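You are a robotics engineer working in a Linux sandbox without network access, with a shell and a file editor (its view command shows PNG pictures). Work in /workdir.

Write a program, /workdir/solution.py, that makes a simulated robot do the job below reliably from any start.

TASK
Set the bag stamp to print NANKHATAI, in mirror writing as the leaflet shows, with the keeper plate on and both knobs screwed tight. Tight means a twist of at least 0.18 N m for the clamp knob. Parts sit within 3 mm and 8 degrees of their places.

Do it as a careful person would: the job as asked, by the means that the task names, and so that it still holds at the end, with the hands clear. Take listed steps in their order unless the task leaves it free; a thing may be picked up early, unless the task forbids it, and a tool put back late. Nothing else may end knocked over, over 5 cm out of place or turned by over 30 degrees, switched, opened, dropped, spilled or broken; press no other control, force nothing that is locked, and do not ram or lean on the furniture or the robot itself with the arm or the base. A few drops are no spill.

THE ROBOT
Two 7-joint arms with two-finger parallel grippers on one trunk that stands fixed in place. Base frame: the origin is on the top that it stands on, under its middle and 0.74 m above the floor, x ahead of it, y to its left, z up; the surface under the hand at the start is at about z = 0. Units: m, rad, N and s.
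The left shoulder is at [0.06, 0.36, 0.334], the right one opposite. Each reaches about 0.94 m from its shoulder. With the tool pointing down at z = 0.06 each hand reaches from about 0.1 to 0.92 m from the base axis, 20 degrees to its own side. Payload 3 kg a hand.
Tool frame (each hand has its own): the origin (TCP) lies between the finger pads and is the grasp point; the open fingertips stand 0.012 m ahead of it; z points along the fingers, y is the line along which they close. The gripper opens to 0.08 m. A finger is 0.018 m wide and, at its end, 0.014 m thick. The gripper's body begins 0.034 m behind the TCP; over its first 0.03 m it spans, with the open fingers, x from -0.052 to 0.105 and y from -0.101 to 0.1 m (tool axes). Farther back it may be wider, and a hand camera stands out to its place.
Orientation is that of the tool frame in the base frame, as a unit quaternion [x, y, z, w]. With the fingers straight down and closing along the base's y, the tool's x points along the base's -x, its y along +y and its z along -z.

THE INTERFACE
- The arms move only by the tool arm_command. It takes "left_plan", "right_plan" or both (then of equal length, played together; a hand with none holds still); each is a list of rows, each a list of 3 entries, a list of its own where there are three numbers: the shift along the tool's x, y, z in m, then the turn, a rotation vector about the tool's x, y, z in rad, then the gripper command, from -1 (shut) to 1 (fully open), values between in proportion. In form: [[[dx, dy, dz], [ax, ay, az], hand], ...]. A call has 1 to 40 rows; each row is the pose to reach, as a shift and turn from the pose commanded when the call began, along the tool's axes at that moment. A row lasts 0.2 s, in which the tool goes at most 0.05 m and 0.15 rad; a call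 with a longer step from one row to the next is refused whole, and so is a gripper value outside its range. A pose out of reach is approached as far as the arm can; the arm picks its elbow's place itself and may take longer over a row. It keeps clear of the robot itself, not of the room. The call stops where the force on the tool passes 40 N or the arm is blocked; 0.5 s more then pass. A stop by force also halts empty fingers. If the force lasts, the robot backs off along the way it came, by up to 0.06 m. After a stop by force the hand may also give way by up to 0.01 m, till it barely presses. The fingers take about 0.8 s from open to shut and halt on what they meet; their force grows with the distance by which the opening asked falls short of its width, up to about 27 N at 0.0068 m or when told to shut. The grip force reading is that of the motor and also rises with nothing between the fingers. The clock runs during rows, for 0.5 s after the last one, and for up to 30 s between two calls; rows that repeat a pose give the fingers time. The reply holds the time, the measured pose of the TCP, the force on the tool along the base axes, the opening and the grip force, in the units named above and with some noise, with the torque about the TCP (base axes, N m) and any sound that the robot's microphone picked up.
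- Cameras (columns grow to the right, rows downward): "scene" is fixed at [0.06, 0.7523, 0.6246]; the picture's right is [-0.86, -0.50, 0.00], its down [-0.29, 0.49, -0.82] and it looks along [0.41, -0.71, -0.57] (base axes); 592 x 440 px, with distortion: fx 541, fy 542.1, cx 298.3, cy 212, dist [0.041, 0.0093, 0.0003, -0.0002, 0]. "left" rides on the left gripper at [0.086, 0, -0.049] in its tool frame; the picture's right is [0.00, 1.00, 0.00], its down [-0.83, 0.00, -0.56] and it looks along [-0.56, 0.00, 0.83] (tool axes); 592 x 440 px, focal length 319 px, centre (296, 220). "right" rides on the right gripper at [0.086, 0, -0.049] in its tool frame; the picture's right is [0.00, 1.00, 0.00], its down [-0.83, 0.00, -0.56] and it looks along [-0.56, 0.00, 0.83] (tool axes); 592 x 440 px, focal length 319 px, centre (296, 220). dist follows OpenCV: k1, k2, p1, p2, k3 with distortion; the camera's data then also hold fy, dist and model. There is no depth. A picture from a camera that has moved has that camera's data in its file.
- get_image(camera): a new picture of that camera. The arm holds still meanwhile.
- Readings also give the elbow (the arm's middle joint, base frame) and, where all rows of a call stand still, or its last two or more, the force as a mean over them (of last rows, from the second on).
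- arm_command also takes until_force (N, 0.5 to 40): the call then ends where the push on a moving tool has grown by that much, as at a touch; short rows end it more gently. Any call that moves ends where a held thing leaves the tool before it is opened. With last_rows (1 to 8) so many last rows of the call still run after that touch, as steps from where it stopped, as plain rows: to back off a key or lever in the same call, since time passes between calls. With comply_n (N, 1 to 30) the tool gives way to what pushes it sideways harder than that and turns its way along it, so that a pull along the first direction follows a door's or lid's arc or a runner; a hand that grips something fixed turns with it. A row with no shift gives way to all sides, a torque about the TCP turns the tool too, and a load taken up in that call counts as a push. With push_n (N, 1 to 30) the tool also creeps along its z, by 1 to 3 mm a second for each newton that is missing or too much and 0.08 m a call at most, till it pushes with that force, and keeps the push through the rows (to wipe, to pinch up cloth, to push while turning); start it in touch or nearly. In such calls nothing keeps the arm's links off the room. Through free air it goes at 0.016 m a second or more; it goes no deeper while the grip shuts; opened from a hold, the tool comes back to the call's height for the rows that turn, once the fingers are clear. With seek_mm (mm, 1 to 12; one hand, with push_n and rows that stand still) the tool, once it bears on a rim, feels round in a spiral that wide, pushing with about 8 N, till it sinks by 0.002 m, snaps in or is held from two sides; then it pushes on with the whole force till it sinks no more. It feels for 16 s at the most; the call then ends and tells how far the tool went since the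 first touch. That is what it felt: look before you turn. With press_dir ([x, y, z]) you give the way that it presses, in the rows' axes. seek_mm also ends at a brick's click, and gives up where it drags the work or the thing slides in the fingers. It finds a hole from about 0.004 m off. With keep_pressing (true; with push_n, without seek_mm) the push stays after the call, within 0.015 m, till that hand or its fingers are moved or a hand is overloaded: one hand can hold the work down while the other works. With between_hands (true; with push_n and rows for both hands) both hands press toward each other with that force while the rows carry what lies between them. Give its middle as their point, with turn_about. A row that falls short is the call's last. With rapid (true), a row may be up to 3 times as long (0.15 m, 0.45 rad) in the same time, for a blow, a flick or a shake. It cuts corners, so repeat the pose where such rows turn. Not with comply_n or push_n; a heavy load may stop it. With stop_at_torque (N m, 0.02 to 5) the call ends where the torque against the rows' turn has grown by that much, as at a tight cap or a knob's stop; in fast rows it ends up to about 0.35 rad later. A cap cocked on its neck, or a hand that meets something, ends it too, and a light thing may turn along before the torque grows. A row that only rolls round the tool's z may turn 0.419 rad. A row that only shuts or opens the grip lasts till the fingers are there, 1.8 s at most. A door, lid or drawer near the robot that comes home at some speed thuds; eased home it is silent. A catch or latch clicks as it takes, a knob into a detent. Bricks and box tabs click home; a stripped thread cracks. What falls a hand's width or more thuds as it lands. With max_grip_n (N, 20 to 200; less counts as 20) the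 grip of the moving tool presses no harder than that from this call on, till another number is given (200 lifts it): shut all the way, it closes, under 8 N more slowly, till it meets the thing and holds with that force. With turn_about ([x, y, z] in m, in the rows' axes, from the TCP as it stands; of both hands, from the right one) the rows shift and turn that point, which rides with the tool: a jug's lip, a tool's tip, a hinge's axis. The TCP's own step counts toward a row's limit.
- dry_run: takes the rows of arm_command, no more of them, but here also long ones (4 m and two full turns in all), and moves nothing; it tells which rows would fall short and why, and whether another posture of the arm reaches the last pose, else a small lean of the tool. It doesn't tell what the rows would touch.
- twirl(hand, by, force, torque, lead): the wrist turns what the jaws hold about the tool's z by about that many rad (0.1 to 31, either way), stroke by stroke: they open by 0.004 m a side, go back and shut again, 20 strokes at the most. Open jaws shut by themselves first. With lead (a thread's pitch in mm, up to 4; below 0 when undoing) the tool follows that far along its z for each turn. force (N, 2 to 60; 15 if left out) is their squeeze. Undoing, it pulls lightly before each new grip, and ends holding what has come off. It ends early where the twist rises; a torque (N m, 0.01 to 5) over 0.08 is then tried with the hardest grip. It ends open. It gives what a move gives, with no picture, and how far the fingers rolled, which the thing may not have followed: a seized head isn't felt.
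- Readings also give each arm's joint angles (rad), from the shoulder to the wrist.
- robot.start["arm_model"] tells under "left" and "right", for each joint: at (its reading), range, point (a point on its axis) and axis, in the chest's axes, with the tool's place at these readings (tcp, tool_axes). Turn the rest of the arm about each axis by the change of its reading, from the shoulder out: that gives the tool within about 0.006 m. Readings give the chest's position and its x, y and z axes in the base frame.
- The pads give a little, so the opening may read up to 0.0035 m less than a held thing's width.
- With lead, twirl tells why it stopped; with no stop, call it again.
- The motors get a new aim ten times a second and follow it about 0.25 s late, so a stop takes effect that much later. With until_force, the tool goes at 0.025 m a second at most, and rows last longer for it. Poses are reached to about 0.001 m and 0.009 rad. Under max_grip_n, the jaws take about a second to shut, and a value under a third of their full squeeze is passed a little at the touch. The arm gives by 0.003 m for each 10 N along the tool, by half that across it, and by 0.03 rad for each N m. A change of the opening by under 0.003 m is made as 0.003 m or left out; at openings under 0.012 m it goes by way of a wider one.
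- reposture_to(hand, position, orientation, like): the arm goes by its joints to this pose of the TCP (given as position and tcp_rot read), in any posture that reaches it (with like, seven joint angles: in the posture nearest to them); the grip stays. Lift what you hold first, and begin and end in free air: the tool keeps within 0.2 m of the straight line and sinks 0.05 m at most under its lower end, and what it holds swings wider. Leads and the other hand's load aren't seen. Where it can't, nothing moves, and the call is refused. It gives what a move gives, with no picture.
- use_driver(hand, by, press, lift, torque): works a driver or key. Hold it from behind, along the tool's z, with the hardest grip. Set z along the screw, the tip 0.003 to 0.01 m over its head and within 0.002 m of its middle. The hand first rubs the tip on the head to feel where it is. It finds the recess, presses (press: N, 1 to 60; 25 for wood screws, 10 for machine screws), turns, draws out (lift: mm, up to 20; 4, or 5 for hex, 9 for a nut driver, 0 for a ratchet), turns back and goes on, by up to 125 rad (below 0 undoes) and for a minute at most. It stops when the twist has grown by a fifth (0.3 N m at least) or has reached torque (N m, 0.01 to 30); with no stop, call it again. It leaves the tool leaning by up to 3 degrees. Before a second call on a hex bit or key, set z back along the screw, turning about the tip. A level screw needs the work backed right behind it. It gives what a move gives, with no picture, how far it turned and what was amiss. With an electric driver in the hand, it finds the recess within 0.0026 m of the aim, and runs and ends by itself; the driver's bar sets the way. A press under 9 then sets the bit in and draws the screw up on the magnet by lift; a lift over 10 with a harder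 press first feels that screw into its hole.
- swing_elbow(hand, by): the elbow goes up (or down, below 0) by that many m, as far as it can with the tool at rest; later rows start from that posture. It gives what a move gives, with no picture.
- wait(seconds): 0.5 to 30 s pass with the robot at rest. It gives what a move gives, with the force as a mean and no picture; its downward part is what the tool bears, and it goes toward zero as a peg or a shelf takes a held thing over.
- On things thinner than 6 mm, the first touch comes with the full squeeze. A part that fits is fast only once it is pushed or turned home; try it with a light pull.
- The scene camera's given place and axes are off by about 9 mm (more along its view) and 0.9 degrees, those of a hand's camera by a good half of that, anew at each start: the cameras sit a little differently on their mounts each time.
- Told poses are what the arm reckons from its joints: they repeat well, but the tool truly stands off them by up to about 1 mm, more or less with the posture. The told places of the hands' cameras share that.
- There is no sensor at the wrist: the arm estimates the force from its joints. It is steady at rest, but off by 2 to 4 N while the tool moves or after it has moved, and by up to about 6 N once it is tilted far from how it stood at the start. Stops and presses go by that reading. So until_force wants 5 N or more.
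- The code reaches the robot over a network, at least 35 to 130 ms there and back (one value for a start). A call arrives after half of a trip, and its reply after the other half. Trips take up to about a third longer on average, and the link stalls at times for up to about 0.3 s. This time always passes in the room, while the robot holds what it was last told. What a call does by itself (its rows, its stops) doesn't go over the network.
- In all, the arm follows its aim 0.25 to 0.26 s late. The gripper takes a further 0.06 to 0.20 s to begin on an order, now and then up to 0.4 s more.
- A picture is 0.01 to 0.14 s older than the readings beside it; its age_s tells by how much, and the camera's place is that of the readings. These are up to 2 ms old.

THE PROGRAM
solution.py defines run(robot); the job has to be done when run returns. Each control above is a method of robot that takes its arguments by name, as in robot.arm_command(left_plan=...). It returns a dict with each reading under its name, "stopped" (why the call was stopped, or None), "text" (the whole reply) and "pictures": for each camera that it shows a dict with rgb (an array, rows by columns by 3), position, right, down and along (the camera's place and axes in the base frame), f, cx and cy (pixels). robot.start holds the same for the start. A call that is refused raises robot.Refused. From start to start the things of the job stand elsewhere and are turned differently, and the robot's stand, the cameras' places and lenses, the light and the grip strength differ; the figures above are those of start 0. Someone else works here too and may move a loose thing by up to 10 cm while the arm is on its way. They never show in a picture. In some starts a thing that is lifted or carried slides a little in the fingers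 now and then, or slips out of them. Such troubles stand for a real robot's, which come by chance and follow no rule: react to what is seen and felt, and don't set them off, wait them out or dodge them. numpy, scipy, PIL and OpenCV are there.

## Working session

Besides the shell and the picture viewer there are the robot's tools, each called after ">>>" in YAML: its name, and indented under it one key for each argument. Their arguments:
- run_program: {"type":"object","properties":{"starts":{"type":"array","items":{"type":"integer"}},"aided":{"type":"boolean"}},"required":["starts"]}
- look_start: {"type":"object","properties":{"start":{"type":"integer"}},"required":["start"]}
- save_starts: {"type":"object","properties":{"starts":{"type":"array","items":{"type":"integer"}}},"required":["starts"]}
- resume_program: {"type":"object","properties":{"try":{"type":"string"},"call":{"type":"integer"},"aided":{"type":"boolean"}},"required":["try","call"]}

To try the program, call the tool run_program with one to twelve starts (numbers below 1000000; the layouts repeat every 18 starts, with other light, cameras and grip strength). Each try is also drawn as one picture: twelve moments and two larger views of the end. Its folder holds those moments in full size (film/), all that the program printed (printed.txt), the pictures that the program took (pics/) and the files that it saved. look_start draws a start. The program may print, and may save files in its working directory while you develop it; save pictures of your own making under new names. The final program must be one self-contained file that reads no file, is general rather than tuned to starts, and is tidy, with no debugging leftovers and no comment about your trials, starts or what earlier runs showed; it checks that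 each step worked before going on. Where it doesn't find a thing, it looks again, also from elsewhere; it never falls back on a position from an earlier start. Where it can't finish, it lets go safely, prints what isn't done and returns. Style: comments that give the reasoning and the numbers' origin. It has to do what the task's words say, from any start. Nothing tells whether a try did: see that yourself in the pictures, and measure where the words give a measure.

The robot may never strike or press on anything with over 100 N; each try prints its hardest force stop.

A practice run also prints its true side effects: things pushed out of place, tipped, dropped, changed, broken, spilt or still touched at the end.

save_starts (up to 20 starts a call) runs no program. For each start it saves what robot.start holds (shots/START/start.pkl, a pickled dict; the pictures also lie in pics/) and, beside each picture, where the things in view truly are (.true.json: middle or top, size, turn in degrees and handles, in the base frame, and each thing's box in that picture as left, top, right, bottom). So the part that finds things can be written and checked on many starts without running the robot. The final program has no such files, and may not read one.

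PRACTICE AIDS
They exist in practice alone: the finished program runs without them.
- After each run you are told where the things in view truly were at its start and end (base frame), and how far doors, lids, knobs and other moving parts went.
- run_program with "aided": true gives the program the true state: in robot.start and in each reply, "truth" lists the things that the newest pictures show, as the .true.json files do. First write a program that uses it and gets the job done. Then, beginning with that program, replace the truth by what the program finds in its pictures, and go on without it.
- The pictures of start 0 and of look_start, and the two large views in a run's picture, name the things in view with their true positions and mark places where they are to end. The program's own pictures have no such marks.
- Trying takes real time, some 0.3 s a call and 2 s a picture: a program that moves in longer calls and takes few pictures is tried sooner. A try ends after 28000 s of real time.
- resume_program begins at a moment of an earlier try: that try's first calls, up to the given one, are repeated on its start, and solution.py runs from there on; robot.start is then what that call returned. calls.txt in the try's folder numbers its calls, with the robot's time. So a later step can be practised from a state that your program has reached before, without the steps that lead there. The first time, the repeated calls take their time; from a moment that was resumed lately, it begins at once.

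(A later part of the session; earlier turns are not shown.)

```bash
cd /workdir; cat dev/p2_vision.py
```

```text
# ----------------------------------------------------------------------------------------------
# Pictures
# ----------------------------------------------------------------------------------------------

# Where the hand camera is said to sit; its axes are the picture's right, down and along.
CAMERA_LEAN = 34.2 * DEG
MOUNT = shift(0.086, 0, -0.0485) @ spin(1, -CAMERA_LEAN) @ spin(2, np.pi / 2)


def ramp(x, zero, one):
    return np.clip((x - zero) / (one - zero), 0, 1).astype(np.float32)


def blur(image, sigma):
    return cv2.GaussianBlur(image, (0, 0), sigma)


def sample(image, px):
    """The image at these (column, row) places, interpolated."""
    px = np.asarray(px, np.float32)
    grid = px.reshape(len(px), -1, 2)
    out = cv2.remap(image, grid, None, cv2.INTER_LINEAR, borderMode=cv2.BORDER_REPLICATE)
    return out.reshape(px.shape[:-1] + image.shape[2:])


def fixed(px):
    """Pixel places in sixteenths, as OpenCV draws them."""
    return np.clip(np.rint(px * 16), -1e6, 1e6).astype(np.int32)


def fill_hull(image, px, value):
    cv2.fillConvexPoly(image, cv2.convexHull(fixed(px)), value, shift=4)


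class Camera:
    """What is learnt about a hand camera: where it really sits, and how it shows the table's wood."""

    def __init__(self):
        self.mount = MOUNT
        self.wood = None


class View:
    """A picture of a hand camera, with maps of how much each pixel looks like each material.

    The maps come from the ratios green/red and blue/green, counted from those of the wood, since
    ratios hardly change with shade. In logs, grey things lie at (0.21, 0.33), the green board at
    (0.55, 0.09), brass at (-0.03, -0.75) and the blocks' cream at (0.10, 0.08). Sunlight shifts
    all of them by up to 0.07, so cream is counted from the wood close by.
    """

    def __init__(self, picture, camera, in_hand):
        self.camera, self.f = camera, picture["f"]
        self.centre = np.array([picture["cx"], picture["cy"]]) - 0.5
        axes = np.column_stack([picture[k] for k in ("right", "down", "along")])
        self.tool = pose(picture["position"], Rotation.from_matrix(axes).as_matrix()) @ inv(MOUNT)
        self.in_hand = in_hand.grown(0.001).at(self.tool)
        self.rgb = blur(picture["rgb"].astype(np.float32), 0.6) + 2
        self.size = np.array(self.rgb.shape[1::-1])
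        r, g, b = np.log(blur(self.rgb, 0.6)).transpose(2, 0, 1)
        u, v = g - r, b - g
        if camera.wood is None:
            wood = (u < -0.1) & (u > -0.6) & (v < -0.2) & (v > -0.7)
            camera.wood = np.median(u[wood]), np.median(v[wood])
        u, v = u - camera.wood[0], v - camera.wood[1]
        red = ramp(u, -0.2, -0.6)
        wood = (np.abs(u) < 0.1) & (np.abs(v) < 0.15)
        light = g - np.median(g[wood] if wood.mean() > 0.03 else g)
        # An opening wider than a block takes the blocks off the wood.
        filled = np.where(blur((u < -0.1).astype(np.float32), 2) > 0.03, 1, blur(u, 2))
        ground = ndimage.grey_opening(filled, 75).clip(-0.1, 0.04)
        grey = ramp(v, 0.08, 0.22) * ramp(u, 0.0, 0.1) * ramp(u, 0.46, 0.36)
        # Where red and cream blend, and where a block's side mirrors the wood in front of
        # something grey, the ratios are those of wood; both count as cream.
        pale = ramp(u - ground, 0.02, 0.06) * ramp(u + v, 0.46, 0.32)
        cream = np.maximum.reduce([pale, ndimage.grey_closing(blur(grey, 1), 61) - grey,
                                   ndimage.grey_dilation(red, 5) * ramp(u + v, 0.3, 0.15)])
        maps = {
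            "wood": wood,
            "grey": grey,
            "dark": grey * ramp(light, -0.1, -0.4),
            "green": ramp(u - 0.62 * v, 0.15, 0.35) * ramp(u, 0.2, 0.4),
            "brass": ramp(v, -0.25, -0.55) * ramp(u, -0.35, -0.2),
            "pale": pale * ramp(g - ndimage.grey_opening(blur(g, 2), 75), 0.05, 0.15),
            "cream": cream * (1 - red),
            "red": red,
        }
        self.maps = {cue: np.uint8(255 * image) for cue, image in maps.items()}

    def amount(self, cue, px):
        """How much these places look like the material, from 0 to 1."""
        return sample(self.maps[cue], px) / np.float32(255)

    @property
    def T(self):
        return self.tool @ self.camera.mount

    @property
    def eye(self):
        return self.T[:3, 3]

    def depth(self, points):
        return (points - self.eye) @ self.T[:3, 2]

    def project(self, points):
        T = self.T
        p = (points - T[:3, 3]) @ T[:3, :3]
        return p[..., :2] / np.maximum(p[..., 2:], 1e-3) * self.f + self.centre

    def on_plane(self, px, z):
        """Where the rays through these pixels meet the level z."""
        px = np.asarray(px, float)
        rays = np.concatenate([(px - self.centre) / self.f, np.ones_like(px[..., :1])], -1)
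        rays = rays @ self.T[:3, :3].T
        return self.eye + rays * (z - self.eye[2]) / np.minimum(rays[..., 2:], -1e-3)

    def shows(self, points, hidden=NOTHING, margin=3):
        """Which points lie in the picture, and not behind the hand or those boxes."""
        px = self.project(points)
        inside = ((px > margin) & (px < self.size - 1 - margin)).all(-1)
        return inside & ~(self.in_hand + hidden).hide(self.eye, points)

    def steepness(self, point):
        """The sine of the angle at which the camera looks down on the point."""
        return (self.eye[2] - point[2]) / norm(self.eye - point)


# ----------------------------------------------------------------------------------------------
# The shapes of the things, in mm as measured in calibrated pictures; z = 0 is their underside
# ----------------------------------------------------------------------------------------------

@dataclass
class Edges:
    """Points along a shape's edges.

    Each has the edge's direction, the normal of the face that it bounds, the normal of a face that
    must be turned away for it to count (or zero), and the map that is high on its face and low
    beside it ("" for any contrast).
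    """
    points: np.ndarray
    along: np.ndarray
    normal: np.ndarray
    averted: np.ndarray
    cue: np.ndarray

    @staticmethod
    def line(a, b, normal, cue="", averted=(0, 0, 0), spacing=2.5):
        """From a to b, which runs counterclockwise round the face; corners are left out."""
        a, b = np.array(a, float), np.array(b, float)
        count = max(1, round(norm(b - a) / spacing))
        points = a + np.outer((np.arange(count) + 0.5) / count, b - a)
        each = lambda v: np.tile(np.array(v, float), (count, 1))
        return Edges(points * MM, each((b - a) / norm(b - a)), each(normal), each(averted),
                     np.full(count, cue, object))

    @staticmethod
    def face(corners, cue="", spacing=2.5):
        """Round a flat face whose corners are given counterclockwise."""
        corners = np.array(corners, float)
        normal = np.cross(corners, np.roll(corners, -1, 0)).sum(0)
        return Edges.join(Edges.line(a, b, normal / norm(normal), cue, spacing=spacing)
                          for a, b in zip(corners, np.roll(corners, -1, 0)))

    @staticmethod
    def prism(outline, z0, z1, cue, spacing=2.5):
        """Where an upright prism of one colour stands out: its top or bottom edge, by the view."""
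        lines, up = [], np.array([0, 0, 1.0])
        for a, b in zip(outline, np.roll(outline, -1, 0)):
            wall = np.cross(np.r_[b - a, 0], up) / norm(b - a)
            for p, q, z, normal, averted in ((a, b, z1, up, wall), (b, a, z1, wall, up),
                                             (a, b, z0, wall, -up)):
                lines.append(Edges.line((*p, z), (*q, z), normal, cue, averted, spacing))
        return Edges.join(lines)

    @staticmethod
    def join(parts):
        return Edges(*map(np.concatenate, zip(*(vars(part).values() for part in parts))))

    def __add__(self, other):
        return Edges.join([self, other])

    def __getitem__(self, which):
        return Edges(*(values[which] for values in vars(self).values()))

    def at(self, T):
        directions = (v @ T[:3, :3].T for v in (self.along, self.normal, self.averted))
        return Edges(carry(T, self.points), *directions, self.cue)


@dataclass
class Shape:
    """Edges to fit, boxes to keep clear of, and convex parts to paint in the colour `cue`.

    A block also has its letter's outlines. `mark` is the point that a blob of colour gives away.
    """
    edges: Edges
    solid: Boxes
    cue: str = ""
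    parts: list = field(default_factory=list)
    glyph: list = field(default_factory=list)
    mark: tuple = (0, 0, 0)

    @property
    def corners(self):
        return np.vstack(self.parts)

    def middle(self, T):
        return carry(T, self.solid.T[:, :3, 3].mean(0))

    def rest(self, T, level):
        """The pose T, raised or lowered till the shape touches that level."""
        return shift(z=level - carry(T, self.corners)[:, 2].min()) @ T


def oblong(x, y):
    return np.array([(-x, -y), (x, -y), (x, y), (-x, y)], float)


def circle(radius, count=24):
    angles = np.arange(count) * 2 * np.pi / count
    return radius * np.c_[np.cos(angles), np.sin(angles)]


def raised(outline, z):
    return np.c_[outline, np.full(len(outline), z)]


def solid_of(*layers):
    """The corners of a convex part, from pairs of an outline and its height."""
    return np.vstack([raised(outline, z) for outline, z in layers]) * MM


WORD = "NANKHATAI"
TYPE_HEIGHT, BODY_TOP, FOOT_TOP = 31, 28, 10

# The mirrored letters as seen from above with their tops toward +y; holes run clockwise.
GLYPHS = {
    "N": [[(-6, -8), (-3.3, -8), (3.4, 1.8), (3.4, -8), (6, -8), (6, 8), (3.3, 8), (-3.4, -1.8),
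           (-3.4, 8), (-6, 8)]],
    "A": [[(-6, -8), (-3.3, -8), (-2.2, -4), (2.2, -4), (3.3, -8), (6, -8), (6, -6.7), (1.3, 8),
           (-1.3, 8), (-6, -6.7)], [(-1.3, -1.4), (0, 2), (1.3, -1.4)]],
    "K": [[(-6, 5.3), (0.8, -0.3), (-6, -6), (-6, -8), (-3.3, -8), (3.4, -2.7), (3.4, -8), (6, -8),
           (6, 8), (3.4, 8), (3.4, 2.5), (-3.3, 8), (-6, 8)]],
    "H": [[(-6, -8), (-3.4, -8), (-3.4, -1.3), (3.4, -1.3), (3.4, -8), (6, -8), (6, 8), (3.4, 8),
           (3.4, 1.3), (-3.4, 1.3), (-3.4, 8), (-6, 8)]],
    "T": [[(-1.3, -8), (1.3, -8), (1.3, 5.5), (6, 5.5), (6, 8), (-6, 8), (-6, 5.5), (-1.3, 5.5)]],
    "I": [oblong(1.3, 8)],
    "L": [[(-6, -8), (6, -8), (6, 8), (3.4, 8), (3.4, -5.5), (-6, -5.5)]],
    "E": [[(-6, -8), (6, -8), (6, 8), (-6, 8), (-6, 5.5), (3.4, 5.5), (3.4, 1.3), (-4, 1.3),
           (-4, -1.3), (3.4, -1.3), (3.4, -5.5), (-6, -5.5)]],
}
SAME_UPSIDE_DOWN = "NHI"
HALF_TURN = spin(2, np.pi)


def block_shape(glyph):
    """A block: a foot 14 x 24 with a chamfer below, a body 14 x 19 with a bevel, and the letter."""
    profile = [(-12, 1.5), (12, 1.5), (12, 10), (9.5, 10), (9.5, 27), (-9.5, 27), (-9.5, 10), (-12, 10)]
    half = Edges.face([(7, y, z) for y, z in profile])
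    for y, z0, z1 in ((12, 1.5, 10), (9.5, 10, 27)):
        half += Edges.face([(7, y, z0), (-7, y, z0), (-7, y, z1), (7, y, z1)])
    for a, b, wall in (((7, 12, 10), (-7, 12, 10), (0, 1, 0)), ((7, 9.5, 27), (-7, 9.5, 27), (0, 1, 0)),
                       ((7, -9.5, 27), (7, 9.5, 27), (1, 0, 0))):
        half += Edges.line(a, b, (0, 0, 1), averted=wall)
    edges = half + half.at(HALF_TURN) + Edges.face(raised(oblong(5.5, 10.5)[::-1], 0))
    glyph = [np.array(outline, float) for outline in glyph]
    for outline in glyph:
        edges += Edges.prism(outline, BODY_TOP, TYPE_HEIGHT, "red", 2.0)
    parts = [solid_of((oblong(5.5, 10.5), 0), (oblong(7, 12), 1.5), (oblong(7, 12), FOOT_TOP)),
             solid_of((oblong(7, 9.5), FOOT_TOP), (oblong(7, 9.5), 27), (oblong(6, 8.5), BODY_TOP))]
    solid = Boxes.mm((-7, 7, -12, 12, 0, FOOT_TOP), (-7, 7, -9.5, 9.5, FOOT_TOP, TYPE_HEIGHT))
    return Shape(edges, solid, "cream", parts, glyph, (0, 0, 0.0295))


BLOCKS = {letter: block_shape(glyph) for letter, glyph in GLYPHS.items()}
BLANK = block_shape([])     # a block whose letter is not known
BEVEL = Edges.face(raised(oblong(6, 8.5), BODY_TOP))    # its upper edge, which only shows close up

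# A knob is a knurled disc with a threaded hole right through and a collar 2 mm high beneath.
KNOB_TOP, RIM, COLLAR, BORE = 12, circle(12.6), circle(7), circle(3.2, 12)
KNOB = Shape(Edges.join(Edges.face(raised(outline, z), spacing=2.0) for outline, z in (
                 (RIM, KNOB_TOP), (BORE, KNOB_TOP), (RIM[::-1], 2), (COLLAR[::-1], 0), (BORE[::-1], 0)))
             + Edges.join(Edges.line((*a, z), (*b, z), np.r_[a + b, 0] / norm(a + b), averted=(0, 0, up))
                          for a, b in zip(RIM, np.roll(RIM, -1, 0)) for z, up in ((2, -1), (KNOB_TOP, 1))),
             Boxes.mm((-12, 12, -5, 5, 0, KNOB_TOP)).at(spin(2, np.arange(4) * np.pi / 4)),
             "dark", [solid_of((COLLAR, 0), (RIM, 2), (RIM, KNOB_TOP))], mark=(0, 0, 0.007))

# The holder has nine pockets 18 mm apart and 10 mm deep between bevelled dividers, and two studs.
HOLDER_TOP, POCKET_FLOOR, PITCH, STUD_X, STUD_TOP = 18, 8, 18, 115, 33
HOLDER = Shape(Edges.face(raised(oblong(133, 26), HOLDER_TOP), "grey", 3.0),
               Boxes.mm((-133, 133, -26, 26, 0, HOLDER_TOP),
                        *[(x - 3, x + 3, -3, 3, HOLDER_TOP, STUD_TOP) for x in (-STUD_X, STUD_X)]))
HOLLOW = Boxes.mm((-133, 133, -26, 26, 0, POCKET_FLOOR),      # the holder without its dividers
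                  *[(x0 * s, x1 * s, y0 * s, y1 * s, 0, HOLDER_TOP) for s in (-1, 1)
                    for x0, x1, y0, y1 in ((-133, 133, 12.5, 26), (79.5, 133, -12.5, 12.5))])
DIVIDERS = Edges.join(Edges.line((x + dx, -10, z), (x + dx, 10, z), normal, spacing=4.0)
                      for x in (np.arange(8) - 3.5) * PITCH
                      for dx, z, normal in ((0.5, 18, (0, 0, 1)), (1.5, 17, (0.7, 0, 0.7))))
POCKETS = Shape(HOLDER.edges + DIVIDERS + DIVIDERS.at(HALF_TURN), HOLLOW)

PLATE_TOP = 4
PLATE = Shape(Edges.prism(oblong(133, 20.9), 0, PLATE_TOP, "brass", 3.0)
              + Edges.prism(oblong(80.3, 10.4)[::-1], 0, PLATE_TOP, "brass", 2.0),
              Boxes.mm(*[(x0 * s, x1 * s, y0 * s, y1 * s, 0, PLATE_TOP) for s in (-1, 1)
                         for x0, x1, y0, y1 in ((-133, 133, 10.5, 21), (80.5, 133, -10.5, 10.5))]),
              "brass", [solid_of((oblong(133, 21), 0), (oblong(133, 21), PLATE_TOP))])
RAIL = 0.0105       # the width of the strips to both sides of the plate's window
RESTS = Boxes.mm(*[(x - 5, x + 5, -30, 30, -12, 0) for x in (-70, 70)])   # under the plate at first
RESTS_TOP = 20

MAT = Shape(Edges.prism(oblong(110, 110), 0, 8, "grey", 5.0), Boxes.mm((-110, 110, -110, 110, 0, 8)))
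BOARD = Shape(Edges.prism(oblong(140, 85), 0, 8, "green", 5.0), Boxes.mm((-140, 140, -85, 85, 0, 8)))

# The leaflet is an A3 sheet that leans back by 27 degrees from its foot line, which runs along y.
LEAFLET = Shape(Edges.face([(0, 210, 0), (0, -210, 0), (135, -210, 265), (135, 210, 265)], "grey", 5.0),
                Boxes.mm((0.5, 12, -211, 211, 0, 298)).at(spin(1, 27 * DEG))
< truncated lines 319-391 >
...   weight = 1 / (1 + ((miss + J @ change) / scale) ** 2) ** 2 / 1.5 ** 2
            change = -np.linalg.solve(J.T * weight @ J + np.eye(len(x)), J.T * weight @ miss + x / spread)
        x = x + change * spread
    # An edge counts as found within a pixel, or close up within the shapes' own accuracy.
    near = [np.full(len(f[0]), max(1, 0.00055 * view.f / norm(view.eye - T[:3, 3])))
            for view, T, f in zip(views, poses(x), found)]
    hits = int(np.sum(np.abs(misses(x)) < np.concatenate(near)))
    return x, hits / max(sum(f[3] for f in found), 1), hits


def fit_level(views, shape, T, reaches, others=NOTHING, spread=(0.008, 0.008, 0.0002, 0.1)):
    """Fits a shape that may slide and turn on its support. Returns the pose, share and hits."""
    about = shift(*shape.middle(T))
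    place = lambda x: about @ flat(*x) @ inv(about) @ T
    x, share, hits = fit_edges(views, shape, place, spread, reaches, others)
    return place(x), share, hits


def fit_held(view, shape, held):
    """Where a held thing really is, in tool axes; also the share and number of edge points found.

    The pads fix its side and two of its turns. It may have turned about their axis and slid between
    them, above all downward. One view tells little along the line of sight, so the thing is taken
    to sit as before unless a fit that lets it slide is clearly better.
    """
    down = view.tool[2, :3] * [-1, 0, -1]
    down /= norm(down)
    across = np.cross([0, 1, 0], down)
    if shape.cue == "cream":
        shape = replace(shape, edges=shape.edges + BEVEL)
    reaches = [16, 10, 6, 4, 3] if shape is PLATE else [6, 4, 3, 2]     # the plate comes very close

    def fit(slid, tilted, spread):
        def moved(x):
            slide = (slid + x[0]) * down + x[1] * across + [0, x[2], 0]
            return shift(*slide) @ twist(np.r_[0, 0, 0, x[3:] + [0, tilted, 0]]) @ held

        x, share, hits = fit_edges([view], shape, lambda x: view.tool @ moved(x), spread, reaches)
        return moved(x), share, hits

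    quality = lambda found: found[1] * found[2]
    stayed = fit(0, 0, [0.0005, 0.0003, 0.0007, 0.015, 0.005, 0.015])
    slid = max((fit(by, tilt * DEG, [0.003, 0.002, 0.0007, 0.015, 0.06, 0.015])
                for by in (0, 0.003, 0.006, 0.009) for tilt in (0, -4, 4)), key=quality)
    return slid if quality(slid) > 1.25 * quality(stayed) else stayed


def fit_holder(view, shape, T, others):
    """Refits the holder in a close view. Its dividers show several edges side by side, so the fit
    starts from several places along it."""
    spread = (0.003, 0.003, 0.0003, 0.03)
    fits = [fit_level([view], shape, T @ shift(dx * MM, 0, -T[2, 3]), reaches, others, spread)
            for dx, reaches in ((0, [14, 8, 4, 2, 2]), *[(dx, [5, 3, 2, 2]) for dx in (0, -1.2, 1.2, -2.5, 2.5)])]
    return max(fits, key=lambda fit: fit[1] * fit[2])


def calibrate(camera, views, T):
    """Finds where the camera sits, and the holder with it, from views of it from all sides.
    Returns the holder's pose, and whether the views agree."""
    def place(x):
        # Moving the camera on its mount looks the same as moving the holder the other way.
        return [view.T @ inv(view.tool @ MOUNT @ twist(x[:6])) @ T @ flat(dx, dy, 0, turn)
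                for view, (dx, dy, turn) in zip(views, x[6:9] + x[9:].reshape(-1, 3))]

    # The mounts are said to be off by some 5 mm, more along the view, and by half a degree; and the
    # arm by up to 1 mm, in each posture differently.
    spread = [0.005, 0.005, 0.008] + [0.5 * DEG] * 3 + [0.01, 0.01, 0.06] + [0.0007, 0.0007, 0.0025] * len(views)
    camera.mount = MOUNT
    x, share, _ = fit_edges(views, HOLDER, place, spread, [20, 20, 14, 8, 5, 3, 2, 2])
    camera.mount = MOUNT @ twist(x[:6])
    log("calibration", round(share, 2), np.abs(x[9:]).max() / MM)  # DEBUG
    return T @ flat(*x[6:8], 0, x[8]), share > 0.75 and norm(x[9:].reshape(-1, 3)[:, :2]).max() < 0.004


# ----------------------------------------------------------------------------------------------
# Finding large things in a map of the table
# ----------------------------------------------------------------------------------------------

CELL = 0.004
GRID = np.stack(np.meshgrid(np.arange(0.06, 0.74, CELL), np.arange(-0.68, 0.72, CELL), indexing="ij"), -1)


def table_map(views, cue, z):
    """A map on the level z from above: 1 where the material is, -1 where not, 0 where unseen."""
    points = raised(GRID.reshape(-1, 2), z)
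    total, weights = np.zeros(len(points)), np.full(len(points), 1e-9)
    for view in views:
        weight = view.shows(points) / norm(points - view.eye) ** 6
        px = view.project(points).reshape(GRID.shape)
        total += weight * (sample(blur(view.maps[cue], 1.2), px).ravel() / 127.5 - 1)
        weights += weight
    return (total / weights).reshape(GRID.shape[:2]).astype(np.float32)


def match_map(image, inside, border, yaws):
    """The place and turn at which the map is high in one rectangle and low in the rest of a larger.

    Both are (x0, x1, y0, y1) in mm. Returns x, y, yaw and a score that is 1 for a perfect match.
    """
    half = int(np.hypot(np.abs(border[:2]).max(), np.abs(border[2:]).max()) * MM / CELL) + 1
    offsets = (np.indices((2 * half + 1,) * 2).transpose(1, 2, 0) - half) * CELL / MM
    best = (0, 0, 0, -1)
    for yaw in yaws:
        x, y = (offsets @ rot(2, yaw)[:2, :2]).transpose(2, 0, 1)
        core, whole = ((x > a) & (x < b) & (y > c) & (y < d) for a, b, c, d in (inside, border))
        kernel = (core / core.sum() - (whole & ~core) / (whole & ~core).sum()) / 2
        score = cv2.filter2D(image, -1, kernel, borderType=cv2.BORDER_CONSTANT)
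        if score.max() > best[3]:
            best = (*GRID[np.unravel_index(score.argmax(), score.shape)], yaw, score.max())
    return best


def find_oblong(views, shape, cue, x, y, *heights, least=0.4):
    """A thing of one colour with these half sizes and its top at one of the heights (mm), or None."""
    matches = {z: match_map(table_map(views, cue, z * MM), (-x, x, -y, y), (-x - 14, x + 14, -y - 14, y + 14),
                            np.arange(0, 180, 3) * DEG) for z in heights}
    z, (*place, yaw, score) = max(matches.items(), key=lambda match: match[1][3])
    return flat(*place, z * MM - shape.edges.points[:, 2].max(), yaw) if score > least else None


def find_plate(views, others=NOTHING):
    """The plate wherever it lies, from views from two sides; or None. It counts as level unless a
    tilt fits clearly better."""
    T = find_oblong(views, PLATE, "brass", 133, 21, 6, 22, 41)      # on the table, the rests, the letters
    if T is None:
        return None

    def fit(start, tilt):
        x, share, _ = fit_edges(views, PLATE, lambda x: start @ twist(x), [0.01, 0.01, 0.015, tilt, tilt, 0.06],
                                [24, 16, 10, 6, 4, 3, 2, 2], others)
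        return share, start @ twist(x)

    level = fit(T, 1e-4)
    tilted = max((fit(T @ spin(0, roll * DEG), 0.1) for roll in (0, -25, 25)), key=lambda found: found[0])
    share, T = tilted if tilted[0] > max(level[0] + 0.08, 0.68) else level
    return T if share > 0.45 else None


def find_leaflet(views):
    """The leaflet's foot line: paper behind it, and none before it or to its sides."""
    x, y, yaw, score = match_map(table_map(views, "grey", 0), (0, 50, -212, 212),
                                 (-24, 50, -260, 260), np.arange(-21, 22, 3) * DEG)
    return flat(x, y, 0, yaw) if score > 0.4 else None


# ----------------------------------------------------------------------------------------------
# Finding blocks and knobs by painting them
# ----------------------------------------------------------------------------------------------

RED_WEIGHT = 2.5    # red is told more surely than cream, whose sides take on the wood's colour


class Patch:
    """A square of a view round a point, `half` mm to each side, at `fine` pixels to the mm.

    `body` and `red` tell for each pixel how it speaks for (1) or against (-1) the shape's colour and
    red; both are 0 outside the picture, behind the hand and on the `known` things. `letter` is what
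    it says for a letter's field, which need not be red all over.
    """

    def __init__(self, view, point, cue, half, fine, known=NOTHING):
        self.view, self.size = view, int(2 * half * fine)
        self.scale = fine * view.depth(point) / MM / view.f
        self.origin = view.project(point) - self.size / 2 / self.scale
        px = self.origin + np.stack(np.meshgrid(*[np.arange(self.size)] * 2), -1) / self.scale
        self.seen = ((px > 0) & (px < view.size - 1)).all(-1).astype(np.float32)
        for corners in (view.in_hand + known.near(point, 0.06)).corners:
            fill_hull(self.seen, self.project(corners), 0)
        self.body, self.red = ((2 * view.amount(c, px) - 1) * self.seen for c in (cue, "red"))
        self.letter = np.maximum(RED_WEIGHT * self.red, self.body).clip(min=-0.5)

    def project(self, points):
        return (self.view.project(points) - self.origin) * self.scale

    def paint(self, shape, T):
        """An image that is 1 on the shape's body and 2 on its letter."""
        image = np.zeros((self.size, self.size), np.uint8)

        def letter():
            for z in np.linspace(BODY_TOP, TYPE_HEIGHT, 3):
                outlines = [self.project(carry(T, raised(line, z) * MM)) for line in shape.glyph]
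                cv2.fillPoly(image, [fixed(px) for px in outlines], 2, shift=4)

        faces_camera = carry(inv(T), self.view.eye)[2] > BODY_TOP * MM
        if shape.glyph and not faces_camera:
            letter()
        for part in shape.parts:
            fill_hull(image, self.project(carry(T, part)), 1)
        if shape.glyph and faces_camera:
            letter()
        return image

    def evidence(self, shape, T):
        """The sum of what speaks for the shape there, and the number of pixels seen of it."""
        image = self.paint(shape, T)
        return np.array([self.body[image == 1].sum() + self.letter[image == 2].sum(),
                         self.seen[image > 0].sum() + 1])


LETTER_FIELD = block_shape([oblong(6.5, 8.5)])

# What a blob of each colour may give away: a block's letter, a block whose letter faces away, a knob.
ANY_LETTER = block_shape([oblong(6, 8)])
SOUGHT = {"red": ANY_LETTER, "pale": replace(ANY_LETTER, mark=(0, 0, 0.013)), "dark": KNOB}

# How a thing may lie, and whether it then leans on something. A block stands, lies on its broad
# side, or on its narrow side with the letter 8 degrees down, as its foot is the wider part.
BLOCK_LIES = ([(np.eye(4), False), (spin(1, np.pi / 2), False), (spin(0, 98 * DEG), False),
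               (spin(0, np.pi), False)]
              + [(spin(axis, angle * DEG), True) for axis in (0, 1) for angle in (25, 62, 118)]
              + [(spin(1, np.pi / 2) @ spin(2, angle * DEG), True) for angle in (-28, 28)])
KNOB_LIES = [(np.eye(4), False), (spin(0, np.pi / 2), False), (spin(0, 20 * DEG), True),
             (spin(0, 40 * DEG), True)]


def guess_poses(view, px, shape, level, known):
    """For each way that the thing at this blob may lie, the pose that matches best and whether it
    leans; the best first."""
    is_block = shape is not KNOB
    patch = Patch(view, view.on_plane(px, level + 0.015), shape.cue, 46 if is_block else 34, 0.8, known)
    steps = np.array(list(itertools.product(range(-7, 8), repeat=2)))
    moved = np.array([np.roll([patch.body, patch.letter], -step, (2, 1)).ravel() for step in steps])
    guesses = []
    for lie, leans in BLOCK_LIES if is_block else KNOB_LIES:
        poses, paintings = [], []
        for yaw in np.arange(0, 360, 10 if is_block else 30) * DEG:
            T = shape.rest(spin(2, yaw) @ lie, level)
            mark = carry(T, shape.mark)
            poses.append(shift(*view.on_plane(px, mark[2]) - mark) @ T)
            image = patch.paint(shape, poses[-1])
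            paintings.append(np.ravel([image == 1, image == 2]))
        scores = np.array(paintings, np.float32) @ moved.T
        k, step = np.unravel_index(scores.argmax(), scores.shape)
        mark = carry(poses[k], shape.mark)
        T = shift(*view.on_plane(px + steps[step] / patch.scale, mark[2]) - mark) @ poses[k]
        guesses.append((scores.max(), T, leans))
    return [guess[1:] for guess in sorted(guesses, key=lambda guess: -guess[0])]


def fit_lying(views, shape, T, level, leans, reaches, others=NOTHING):
    """Fits a small thing that touches the level; only a leaning one may change its tilt."""
    about, tilt = shift(*shape.middle(T)), 0.2 if leans else 1e-4
    place = lambda x: shape.rest(about @ twist(np.r_[x[:2], 0, x[2:]]) @ inv(about) @ T, level)
    x, share, hits = fit_edges(views, shape, place, [0.003, 0.003, tilt, tilt, 0.15], reaches, others)
    return place(x), share, hits


def shows_collar(view, middle):
    """Whether the knob there lies collar up. The collar's near wall then draws an arc on its top that
    is some 10 % darker than the face to both sides; a plain top varies by 3 % at most."""
    towards = view.eye - middle
    angles = np.arctan2(towards[1], towards[0]) + np.arange(-60, 61, 10) * DEG
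    arcs = np.multiply.outer(np.arange(4.5, 10.1, 0.5), np.c_[np.cos(angles), np.sin(angles), 0 * angles])
    light = np.log(sample(view.rgb, view.project(middle + (arcs + [0, 0, KNOB_TOP / 2]) * MM))).mean((1, 2))
    return (np.minimum(light[:-6], light[6:]) - light[3:-3]).max() > 0.055


def read_letter(views, T):
    """The letter whose outline correlates best with the red on a block, and the block's pose with
    that letter's top toward +y; also that correlation and its lead over the next best reading.

    Pictures disagree by up to a millimetre, so each may shift by that much.
    """
    readings = [(letter, turned) for letter in BLOCKS
                for turned in ([T] if letter in SAME_UPSIDE_DOWN else [T, T @ HALF_TURN])]
    scores, weights = np.zeros(len(readings)), 1e-9
    for view in views:
        patch = Patch(view, carry(T, BLANK.mark), "cream", 18, 3)
        field = (patch.paint(LETTER_FIELD, T) == 2) & (patch.seen > 0)
        if field.sum() < 0.7 * (patch.paint(LETTER_FIELD, T) == 2).sum() + 100:
            continue
        drawn = [blur((patch.paint(BLOCKS[letter], turned) == 2).astype(np.float32), patch.scale)[field]
                 for letter, turned in readings]
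        shown = [np.roll(patch.red, step, (0, 1))[field]
                 for step in itertools.product(range(-4, 5), repeat=2)]
        drawn, shown = (a - a.mean(1, keepdims=True) for a in map(np.array, (drawn, shown)))
        weight = field.sum() / patch.scale ** 2
        scores += weight * (drawn @ shown.T / (np.outer(norm(drawn), norm(shown)) + 1e-6)).max(1)
        weights += weight
    second, best = np.argsort(scores)[-2:]
    return *readings[best], scores[best] / weights, (scores[best] - scores[second]) / weights
```

```bash
cd /workdir; sed -n 315,395p dev/p2_vision.py; cat dev/p3_scene.py
```

```text
# The leaflet is an A3 sheet that leans back by 27 degrees from its foot line, which runs along y.
LEAFLET = Shape(Edges.face([(0, 210, 0), (0, -210, 0), (135, -210, 265), (135, 210, 265)], "grey", 5.0),
                Boxes.mm((0.5, 12, -211, 211, 0, 298)).at(spin(1, 27 * DEG))
                + Boxes.mm((70, 195, -211, 211, 0, 130)))


# ----------------------------------------------------------------------------------------------
# Fitting a shape's edges to pictures
# ----------------------------------------------------------------------------------------------

def find_edges(view, edges, T, reach, hidden):
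    """Looks up to `reach` pixels to both sides of each visible edge point for the edge.

    Returns the points' indices, the places found, the directions looked in, and how many points
    should have been visible. Far off, the material's map guides; close by, colour steps are sharper.
    """
    points = carry(T, edges.points)
    sight = (view.eye - points) / norm(view.eye - points)[:, None]
    own = sight @ T[:3, :3]
    index = np.flatnonzero((np.sum(own * edges.normal, 1) > 0.12) & (np.sum(own * edges.averted, 1) < 0.08))
    index = index[view.shows(points[index] + 0.002 * sight[index], hidden)]
    if not len(index):
        return index, np.zeros((0, 2)), np.zeros((0, 2)), 0
    px = view.project(points[index])
    tangent = view.project(points[index] + 1e-4 * edges.along[index] @ T[:3, :3].T) - px
    tangent /= np.maximum(norm(tangent), 1e-9)[:, None]
    outward = np.c_[-tangent[:, 1], tangent[:, 0]]
    offsets = np.arange(-reach - 1.5, reach + 1.6, 0.5)
    places = (px[:, None, None] + offsets[:, None, None] * outward[:, None, None]
              + np.array([-1.5, 0, 1.5])[:, None] * tangent[:, None, None])
    colour = sample(view.rgb, places).mean(2)
    step = norm(colour[:, 4:] - colour[:, :-4]) / (norm(colour.mean(1))[:, None] + 30)
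    for cue in set(edges.cue[index]) - {""}:
        these = edges.cue[index] == cue
        level = view.amount(cue, places[these]).mean(2)
        fall = np.maximum(level[:, :-4] - level[:, 4:], 0)
        # A map's edge lies a little off where a bright neighbour bleeds over; that of brass by 1.5 px.
        about = ndimage.maximum_filter1d(fall, 7 if cue == "brass" else 3)
        step[these] = fall * 0.3 if reach > 3 else step[these] * (0.15 + about)
    offsets = offsets[2:-2]
    peak = (step[:, 1:-1] >= step[:, :-2]) & (step[:, 1:-1] > step[:, 2:])
    liked = step[:, 1:-1] * peak * np.exp(-0.5 * (offsets[1:-1] / (reach + 0.5)) ** 2)
    k, rows = liked.argmax(1) + 1, np.arange(len(index))
    left, top, right = step[rows, k - 1], step[rows, k], step[rows, k + 1]
    found = offsets[k] + 0.25 * (right - left) / np.maximum(2 * top - left - right, 1e-9)
    good = liked.max(1) > 0.025
    return index[good], (px + found[:, None] * outward)[good], outward[good], len(index)


def fit_edges(views, shape, place, spread, reaches, others=NOTHING):
    """Robust least squares over a few numbers, all starting at 0, that place a shape in pictures.

    place(numbers) gives the shape's pose, or one for each view; spread tells how far off each
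    number may be; others are further boxes that hide edges. Returns the numbers, the share of the
    visible edge points that found their edge, and how many did.
    """
    spread = np.asarray(spread, float)
    poses = lambda x: np.broadcast_to(place(x), (len(views), 4, 4))
    x = np.zeros(len(spread))
    for reach in reaches:
        # The shape's own boxes are shrunk a little, so that they don't hide their own edges.
        inner = shape.solid.grown(-0.001)
        found = [find_edges(view, shape.edges, T, reach, inner.at(T) + others)
                 for view, T in zip(views, poses(x))]

        def misses(x):
            return np.concatenate([
                np.sum((view.project(carry(T, shape.edges.points[index])) - px) * outward, 1)
                for view, T, (index, px, outward, _) in zip(views, poses(x), found)])

        miss = misses(x)
        J = np.column_stack([(misses(x + d) - miss) / 1e-3 for d in np.diag(spread * 1e-3)])
        change = np.zeros(len(x))
        for scale in np.maximum(reach * np.array([1, 0.5, 0.3, 0.2, 0.2]), 0.5):
            # Neighbouring points err alike, so each counts as good to 1.5 px against the spread.
            weight = 1 / (1 + ((miss + J @ change) / scale) ** 2) ** 2 / 1.5 ** 2
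            change = -np.linalg.solve(J.T * weight @ J + np.eye(len(x)), J.T * weight @ miss + x / spread)
        x = x + change * spread
    # An edge counts as found within a pixel, or close up within the shapes' own accuracy.
    near = [np.full(len(f[0]), max(1, 0.00055 * view.f / norm(view.eye - T[:3, 3])))


# ----------------------------------------------------------------------------------------------
# What is known of the table
# ----------------------------------------------------------------------------------------------

# The trunk's round foot, the bracket on it and its pole; and the feet of the arms.
STAND = Boxes.mm((-55, 55, -55, 55, 0, 90), (-200, 75, -32, 32, 0, 125), (-200, 40, -30, 30, 0, 700),
                 (-60, 135, 290, 430, 0, 200), (-60, 135, -430, -290, 0, 200))
UNSEEN = Boxes.mm((120, 760, -680, 700, 0, 65), (430, 760, -450, 360, 0, 170),
                  (500, 760, -450, 360, 0, 275))            # all that may be there before looking
CLOSE = 0.28        # within this distance a letter's stroke is three pixels wide or more


@dataclass(eq=False)
class Thing:
    """A part of the stamp: its pose and the level that it touches.

    It is `sure` once its height and tilt are known, which takes views from two directions.
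    """
    shape: Shape
    T: np.ndarray
    level: float = 0.0
    leans: bool = False
    sure: bool = False
    letter: str = ""
    looks: int = 0      # close looks at it that have left doubt
    turned: float = 0   # how far a knob has been turned on its stud

    @property
    def solid(self):
        return self.shape.solid.at(self.T)

    @property
    def middle(self):
        return self.shape.middle(self.T)

    @property
    def is_block(self):
        return self.shape.cue == "cream"

    @property
    def upright(self):
        return self.T[2, 2] > np.cos(8 * DEG)

    def turn_over(self):
        """Notes that a knob lies the other way up."""
        self.T = self.shape.rest(self.T @ spin(0, np.pi), self.level)

    def __str__(self):
        name = {"cream": "block " + self.letter, "dark": "knob", "brass": "plate"}[self.shape.cue]
        return name.strip()


def pocket(k):
    """The k-th letter's place in the holder. A stamp is set from right to left."""
    return shift((len(WORD) // 2 - k) * PITCH * MM, 0, POCKET_FLOOR * MM)


def two_directions(views, point):
    """Whether two of the views see the point from close by, and 20 degrees or more apart."""
    sights = np.array([view.eye - point for view in views]).reshape(-1, 3)
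    sights = (sights / norm(sights)[:, None])[norm(sights) < CLOSE]
    return (sights @ sights.T).min(initial=1) < np.cos(20 * DEG)


def weigh(views, shape, T, known=NOTHING):
    """How far the colours bear a small shape out: in mm^2 a view, and as a share of its area."""
    patches = [Patch(view, shape.middle(T), shape.cue, 26, 2, known) for view in views]
    total, area = sum(patch.evidence(shape, T) for patch in patches)
    return float(total / 4 / len(views)), float(total / area)


class Scene:
    def __init__(self):
        self.holder = self.leaflet = self.mat = self.board = self.plate_home = None     # poses
        self.cloth = NOTHING
        self.plate = None       # while it lies about
        self.loose = []         # blocks and knobs that lie about
        self.fitted = {}        # what has been put on the holder, by place, in the holder's frame
        self.mistaken = 0       # how many of the loose things may really be something else

    @property
    def blocks(self):
        return [thing for thing in self.loose if thing.is_block]

    @property
    def knobs(self):
        return [thing for thing in self.loose if not thing.is_block]

    def complete(self):
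        """Whether all parts are accounted for: the word's letters, two spare ones and two knobs."""
        count = len(self.loose) + sum(place.shape is not PLATE for place in self.fitted)
        return count - self.mistaken >= len(WORD) + 4

    def doubtful(self):
        """The things whose pose or letter wants a closer look, and hasn't had three."""
        return [thing for thing in self.loose if thing.looks < 3
                and (not thing.sure or thing.is_block and thing.upright and not thing.letter)]

    def add(self, thing):
        if thing.shape is PLATE:
            self.plate = thing
        else:
            self.loose.append(thing)

    def remove(self, thing):
        if thing is self.plate:
            self.plate = None
        else:
            self.loose.remove(thing)

    def on_holder(self, thing):
        """Whether the thing is on the holder, or so near that it would be in the fingers' way."""
        return thing.solid.gaps(HOLDER.solid.at(self.holder)).min() < 0.015

    def note_fitted(self, place):
        """Counts a part as fitted if it has been seen sitting in this place."""
        for thing, seat in itertools.product(self.loose + [self.plate], place.seats):
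            if thing and thing.sure and thing.shape is place.shape and place.holds(inv(self.holder @ seat) @ thing.T):
                self.remove(thing)
                thing.T, self.fitted[place] = seat, thing
                return True
        return False

    def stamp(self):
        """The holder's shape with the edges of the letters and the plate that are on it."""
        edges, solid = POCKETS.edges, HOLLOW
        for thing in self.fitted.values():
            edges += thing.shape.edges[thing.shape.edges.cue != ""].at(thing.T)
            solid += thing.solid
        return Shape(edges, solid)

    def walls(self):
        """The table stands in a corner. The wall ahead may be anywhere behind the leaflet's stand."""
        ahead = 650 if self.leaflet is None else self.leaflet[0, 3] / MM + 190
        return Boxes.mm((ahead, 900, -1500, 1500, 0, 1500), (-500, 900, -800, -680, 0, 1500))

    def supports(self, holder=HOLDER.solid):
        """The large things that something may lie on or lean against."""
        known = ((MAT.solid, self.mat), (BOARD.solid, self.board), (RESTS, self.plate_home), (holder, self.holder))
        return sum((solid.at(T) for solid, T in known if T is not None), NOTHING)

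    def screens(self):
        """The things with red on them that are no part of the job."""
        return self.cloth + (NOTHING if self.leaflet is None else LEAFLET.solid.at(self.leaflet))

    def upright_things(self):
        return self.screens() + self.walls() + STAND

    def parts_on(self, but=None):
        """What has been put on the holder."""
        return sum((thing.solid.at(self.holder) for thing in self.fitted.values() if thing is not but), NOTHING)

    def things(self, but=None):
        return sum((thing.solid for thing in self.loose + [self.plate] if thing not in (but, None)),
                   self.parts_on(but))

    def round_plate(self):
        """What hides the plate's edges. Letters in its window spoil those next to them as well."""
        return self.things(but=self.plate).grown(0.003)

    def fixtures(self):
        return TABLE + self.upright_things() + self.supports() + (UNSEEN if self.leaflet is None else NOTHING)

    def obstacles(self, but=None):
        return self.fixtures() + self.things(but)

    def bearers(self, holder=HOLDER.solid):
        """All that is broad enough to bear a block or a knob."""
        boxes = self.supports(holder) + self.parts_on() + (self.plate.solid if self.plate else NOTHING)
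        return boxes[boxes.half[:, :2].min(1) > 0.004]

    def levels(self, point):
        """The heights of the table and of what could bear a thing within its length of the point."""
        boxes = self.bearers(HOLLOW)
        near = norm(np.maximum(np.abs(boxes.local(point)) - boxes.half, 0)[:, :2]) < 0.025
        return sorted({0.0, *np.round(boxes.T[:, 2, 3] + boxes.half[:, 2], 3)[near].tolist()})

    def is_possible(self, shape, T, level, leans):
        """A thing can't cut into another, float beside one, or lean on nothing."""
        solid = shape.solid.at(shift(z=0.002) @ T)
        under = np.r_[shape.middle(T)[:2], level - 0.002]
        borne = level == 0 or self.bearers().distance(under) < 0.004
        propped = solid.gaps(self.supports() + self.things()).min() < 0.005
        return solid.gaps(self.bearers(HOLLOW)).min() > -0.003 and borne and (propped or not leans)

    def bear_plate(self, T):
        """A level plate's pose, set right in height by what it lies on: pictures may be 3 mm off."""
        under, solid = TABLE + self.supports() + self.things(but=self.plate), PLATE.solid.grown([-0.002, -0.002, 0])
        poses = [shift(z=dz) @ T for dz in np.linspace(-0.003, 0.003, 31)]
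        lowest_free = np.argmax([solid.at(T).gaps(under).min() > 0 for T in poses])
        return poses[lowest_free] if lowest_free and T[2, 2] > np.cos(8 * DEG) else T

    def has_room_for(self, thing, margin=0.002):
        """Whether a thing that was seen is another than the known ones. The plate's rests look much
        like a knob on its side."""
        rests = NOTHING if self.plate_home is None else RESTS.grown(-0.002).at(self.plate_home)
        return (self.things().distance(thing.middle) > margin
                and thing.solid.gaps(self.parts_on() + rests).min() > -0.002)

    # Large things

    def map_large_things(self, views):
        """Places the boards, the plate, the leaflet and the cloth, as far as the views show them."""
        def find(shape, cue, *size):
            T = find_oblong(views, shape, cue, *size)
            return None if T is None else fit_level(views, shape, T, [8, 4, 2])[0]

        self.mat, self.board = find(MAT, "grey", 110, 110, 8), find(BOARD, "green", 140, 85, 8)
        self.leaflet = fit_level(views, LEAFLET, self.leaflet, [14, 8, 4, 2])[0]
        T = find_plate(views)
        if T is not None:
            self.plate, self.plate_home = Thing(PLATE, T), flat(*T[:2, 3], RESTS_TOP * MM, yaw_of(T))
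        # The checked cloth is the patch that is not wood round the place where red is dense.
        known = (self.supports() + self.upright_things()).distance(raised(GRID.reshape(-1, 2), 0.01))
        free = known.reshape(GRID.shape[:2]) > 0.012
        dense = blur(np.float32(free & (table_map(views, "red", 0.02) > 0)), 0.02 / CELL) > 0.15
        near = ndimage.distance_transform_edt(~dense) < 0.09 / CELL
        other = ndimage.binary_opening(table_map(views, "wood", 0.02) < 0, iterations=2)
        cloth = ndimage.binary_propagation(dense & other, mask=other & near & free)
        for row in range(0, len(cloth), 4):
            xy = GRID[row:row + 4][cloth[row:row + 4]] / MM
            if len(xy):
                self.cloth += Boxes.mm((*np.c_[xy.min(0) - 2, xy.max(0) + 2].ravel(), 0, 35))

    # Blocks and knobs

    def blobs(self, view, cue):
        """Pixels in the middle of patches of that colour that have about the size of the sought."""
        if cue == "red":
            _, _, stats, px = cv2.connectedComponentsWithStats(np.uint8(view.maps[cue] > 127))
            px, size, least, most = px[1:], np.sqrt(stats[1:, cv2.CC_STAT_AREA]), 0.0012, 0.03
        else:
            patch = np.uint8(blur(view.maps[cue], 1.5) > 127)
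            patch = cv2.morphologyEx(patch, cv2.MORPH_CLOSE, np.ones((7, 7) if cue == "dark" else 1))
            radius = blur(cv2.distanceTransform(patch, cv2.DIST_L2, 5), 1)
            peaks = (radius == ndimage.maximum_filter(radius, 31)) & (radius > 4)
            px, size, least, most = np.argwhere(peaks)[:, ::-1] * 1.0, radius[peaks], 0.0055, 0.018
        points = view.on_plane(px, 0.02)
        size, distance = size * view.depth(points) / view.f, norm(points - view.eye)
        screens = self.upright_things().grown(0.008)
        if cue == "dark" and self.mat is not None:
            screens += MAT.solid.at(shift(z=0.016) @ self.mat)
        keep = (view.shows(points, screens, margin=8) & (size > least) & (size < most)
                & (distance < 0.45) & (view.eye[2] - 0.02 > 0.5 * distance))
        return list(zip(px[keep], points[keep]))

    def explains(self, view, px):
        """Whether a known thing covers this pixel."""
        return self.things().grown(0.002).hide(view.eye, view.on_plane(px[None], 0))[0]

    def identify(self, view, px, sought, views):
        """The thing at a blob, in the pose that suits the views best; None if there is none."""
        point, shape = view.on_plane(px, 0.02), KNOB if sought is KNOB else BLANK
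        others, known = self.things() + self.screens(), sum((thing.solid for thing in self.loose), NOTHING)
        near = [v for v in views if v is not view and v.shows(point[None], others, 20)[0]
                and v.steepness(point) > 0.5]
        views = [view] + sorted(near, key=lambda v: norm(v.eye - point))[:3]
        levels = self.levels(point)
        # One view can leave a tilt ambiguous, so the guesses come from two. Colour misses the sides
        # that are in shade, so the common ways to lie get their try however they rank.
        guesses = [(view, T, leans) for rank, (T, leans) in enumerate(guess_poses(view, px, sought, levels[0], known))
                   if rank < 5 or not leans]
        point = carry(guesses[0][1], sought.mark)
        for v in views[1:2]:
            guesses += [(v, *guess) for guess in guess_poses(v, v.project(point), sought, levels[0], known)[:3]]
        found = []
        for (v, start, leans), level in itertools.product(guesses, levels):
            mark = carry(start, sought.mark)
            start = shift(*v.on_plane(v.project(mark), mark[2] + level - levels[0]) - mark) @ start
            T = fit_lying([v], shape, start, level, leans, [4, 2], others)[0]
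            T, share, hits = fit_lying(views, shape, T, level, leans, [5, 3, 2, 2], others)
            colour, part = weigh(views, sought, T, known)
            # An edge point found counts as much as 8 mm^2 of colour, one missed against it; the
            # rarer and the impossible poses have to be better by a margin.
            score = colour + 8 * hits * (2 - 1 / max(share, 0.1)) / len(views)
            score -= 60 * leans + 250 * (not self.is_possible(shape, T, level, leans))
            found.append((score, part, share, Thing(shape, T, level, leans)))
        score, part, share, thing = max(found, key=lambda entry: entry[0])
        thing.dbg = [(round(f[0]), round(f[1], 2), round(f[2], 2), round(np.arccos(f[3].T[2, 2].clip(-1, 1)) / DEG), f[3].level) for f in sorted(found, key=lambda e: -e[0])[:3]]  # DEBUG
        self.last = thing  # DEBUG
        # Pictures disagree a little, so the edges of the best pose are checked in each on its own.
        _, shares, hits = zip(*[fit_lying([v], shape, thing.T, thing.level, False, [3, 2], others)
                                for v in views])
        share = np.average(shares, weights=np.add(hits, 1))
        thing.dbg.insert(0, (round(score), round(part, 2), round(float(share), 2), max(hits)))  # DEBUG
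        if part < 0.25 or share < 0.58 or max(hits) < 25:
            return None
        thing.sure = two_directions(views, thing.middle)
        self.read(thing, views)
        return thing

    def read(self, thing, views):
        """Names a standing block's letter if the views leave no doubt; tells if a knob is upside down."""
        views = [view for view in views
                 if view.steepness(thing.middle) > 0.6 and norm(view.eye - thing.middle) < CLOSE]
        if thing.shape is KNOB and thing.upright and any(shows_collar(view, thing.middle) for view in views):
            thing.turn_over()
        if thing.is_block and thing.upright and views and not thing.letter:
            letter, T, match, lead = read_letter(views, thing.T)
            if match > 0.7 and lead > 0.07:
                thing.letter, thing.shape, thing.T = letter, BLOCKS[letter], T

    def discover(self, views):
        """Adds the blocks and knobs that the views show and that are not known yet."""
        for cue, sought in SOUGHT.items():
            blobs = [(norm(point - view.eye) / view.steepness(point) ** 2, view, px)
                     for view in views for px, point in self.blobs(view, cue)]
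            for _, view, px in sorted(blobs, key=lambda blob: blob[0]):
                if not self.complete() and not self.explains(view, px):
                    thing = self.identify(view, px, sought, views)
                    if thing and self.has_room_for(thing):
                        self.loose.append(thing)
                    else: self.rejected.append((cue, view.on_plane(px, .02), self.last.dbg[0]))  # DEBUG

    def confirm(self, thing, view):
        """Whether the view shows the thing where it is known to lie; if so it refines the pose."""
        others = self.things(thing) + self.screens()
        T, share, hits = fit_lying([view], thing.shape, thing.T, thing.level, False, [5, 3, 2], others)
        self.checks.append((str(thing), round(share, 2), hits, round(weigh([view], thing.shape, T)[1], 2), round(apart(T, thing.T)[0] / MM, 1)))  # DEBUG
        # Colour is the weaker witness: a block's top looks grey in the sun, and its sides like wood.
        if share < 0.5 or hits < 15 or share + weigh([view], thing.shape, T)[1] / 2 < 0.6:
            return False
        thing.T = T
        self.read(thing, [view])
        return True

    def still_there(self, thing, view):
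        """Brings all that the view shows up to date; tells whether this thing is where it was."""
        if thing.shape is PLATE:
            T, share, hits = fit_level([view], PLATE, thing.T, [10, 6, 3, 2], self.round_plate(),
                                       (0.008, 0.008, 1e-5 if thing.upright else 0.002, 0.1))
            self.checks.append((str(thing), round(share, 2), hits, round(apart(T, thing.T)[0] / MM, 1)))  # DEBUG
            thing.sure = share > 0.55 and hits > 40
            thing.T = T if thing.sure else thing.T
            self.update([view])
            return thing.sure
        there = self.confirm(thing, view)
        self.update([view], but=thing if there else None)
        thing.sure &= there
        return there

    def update(self, views, but=None):
        """Checks the loose things that the views show well, and looks for new ones.

        A thing that is not confirmed stays on the list, unsure, till its place is seen empty or
        something is found there afresh.
        """
        doubted = []
        for thing in self.loose:
            corners, others = carry(thing.T, thing.shape.corners), self.things(thing) + self.screens()
            clear = [view for view in views if view.shows(corners, others).mean() > 0.7
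                     and view.steepness(thing.middle) > 0.4 and norm(view.eye - thing.middle) < 0.36]
            if not clear or thing is but:
                continue
            view = min(clear, key=lambda view: norm(view.eye - thing.middle))
            second_look = not thing.sure and two_directions(clear, thing.middle)
            if second_look or not self.confirm(thing, view):
                edges = max(fit_lying([view], thing.shape, thing.T, thing.level, False, [5, 3, 2], others)[1]
                            for view in clear)
                doubted.append((thing, edges < 0.55 and weigh(clear, thing.shape, thing.T)[1] < -0.5))
        for thing, _ in doubted:
            self.loose.remove(thing)
        self.discover(views)
        for thing, gone in doubted:
            if not gone and self.has_room_for(thing, 0.008):
                thing.sure = False
                self.loose.append(thing)
Scene.rejected = []; Scene.checks = []  # DEBUG
```

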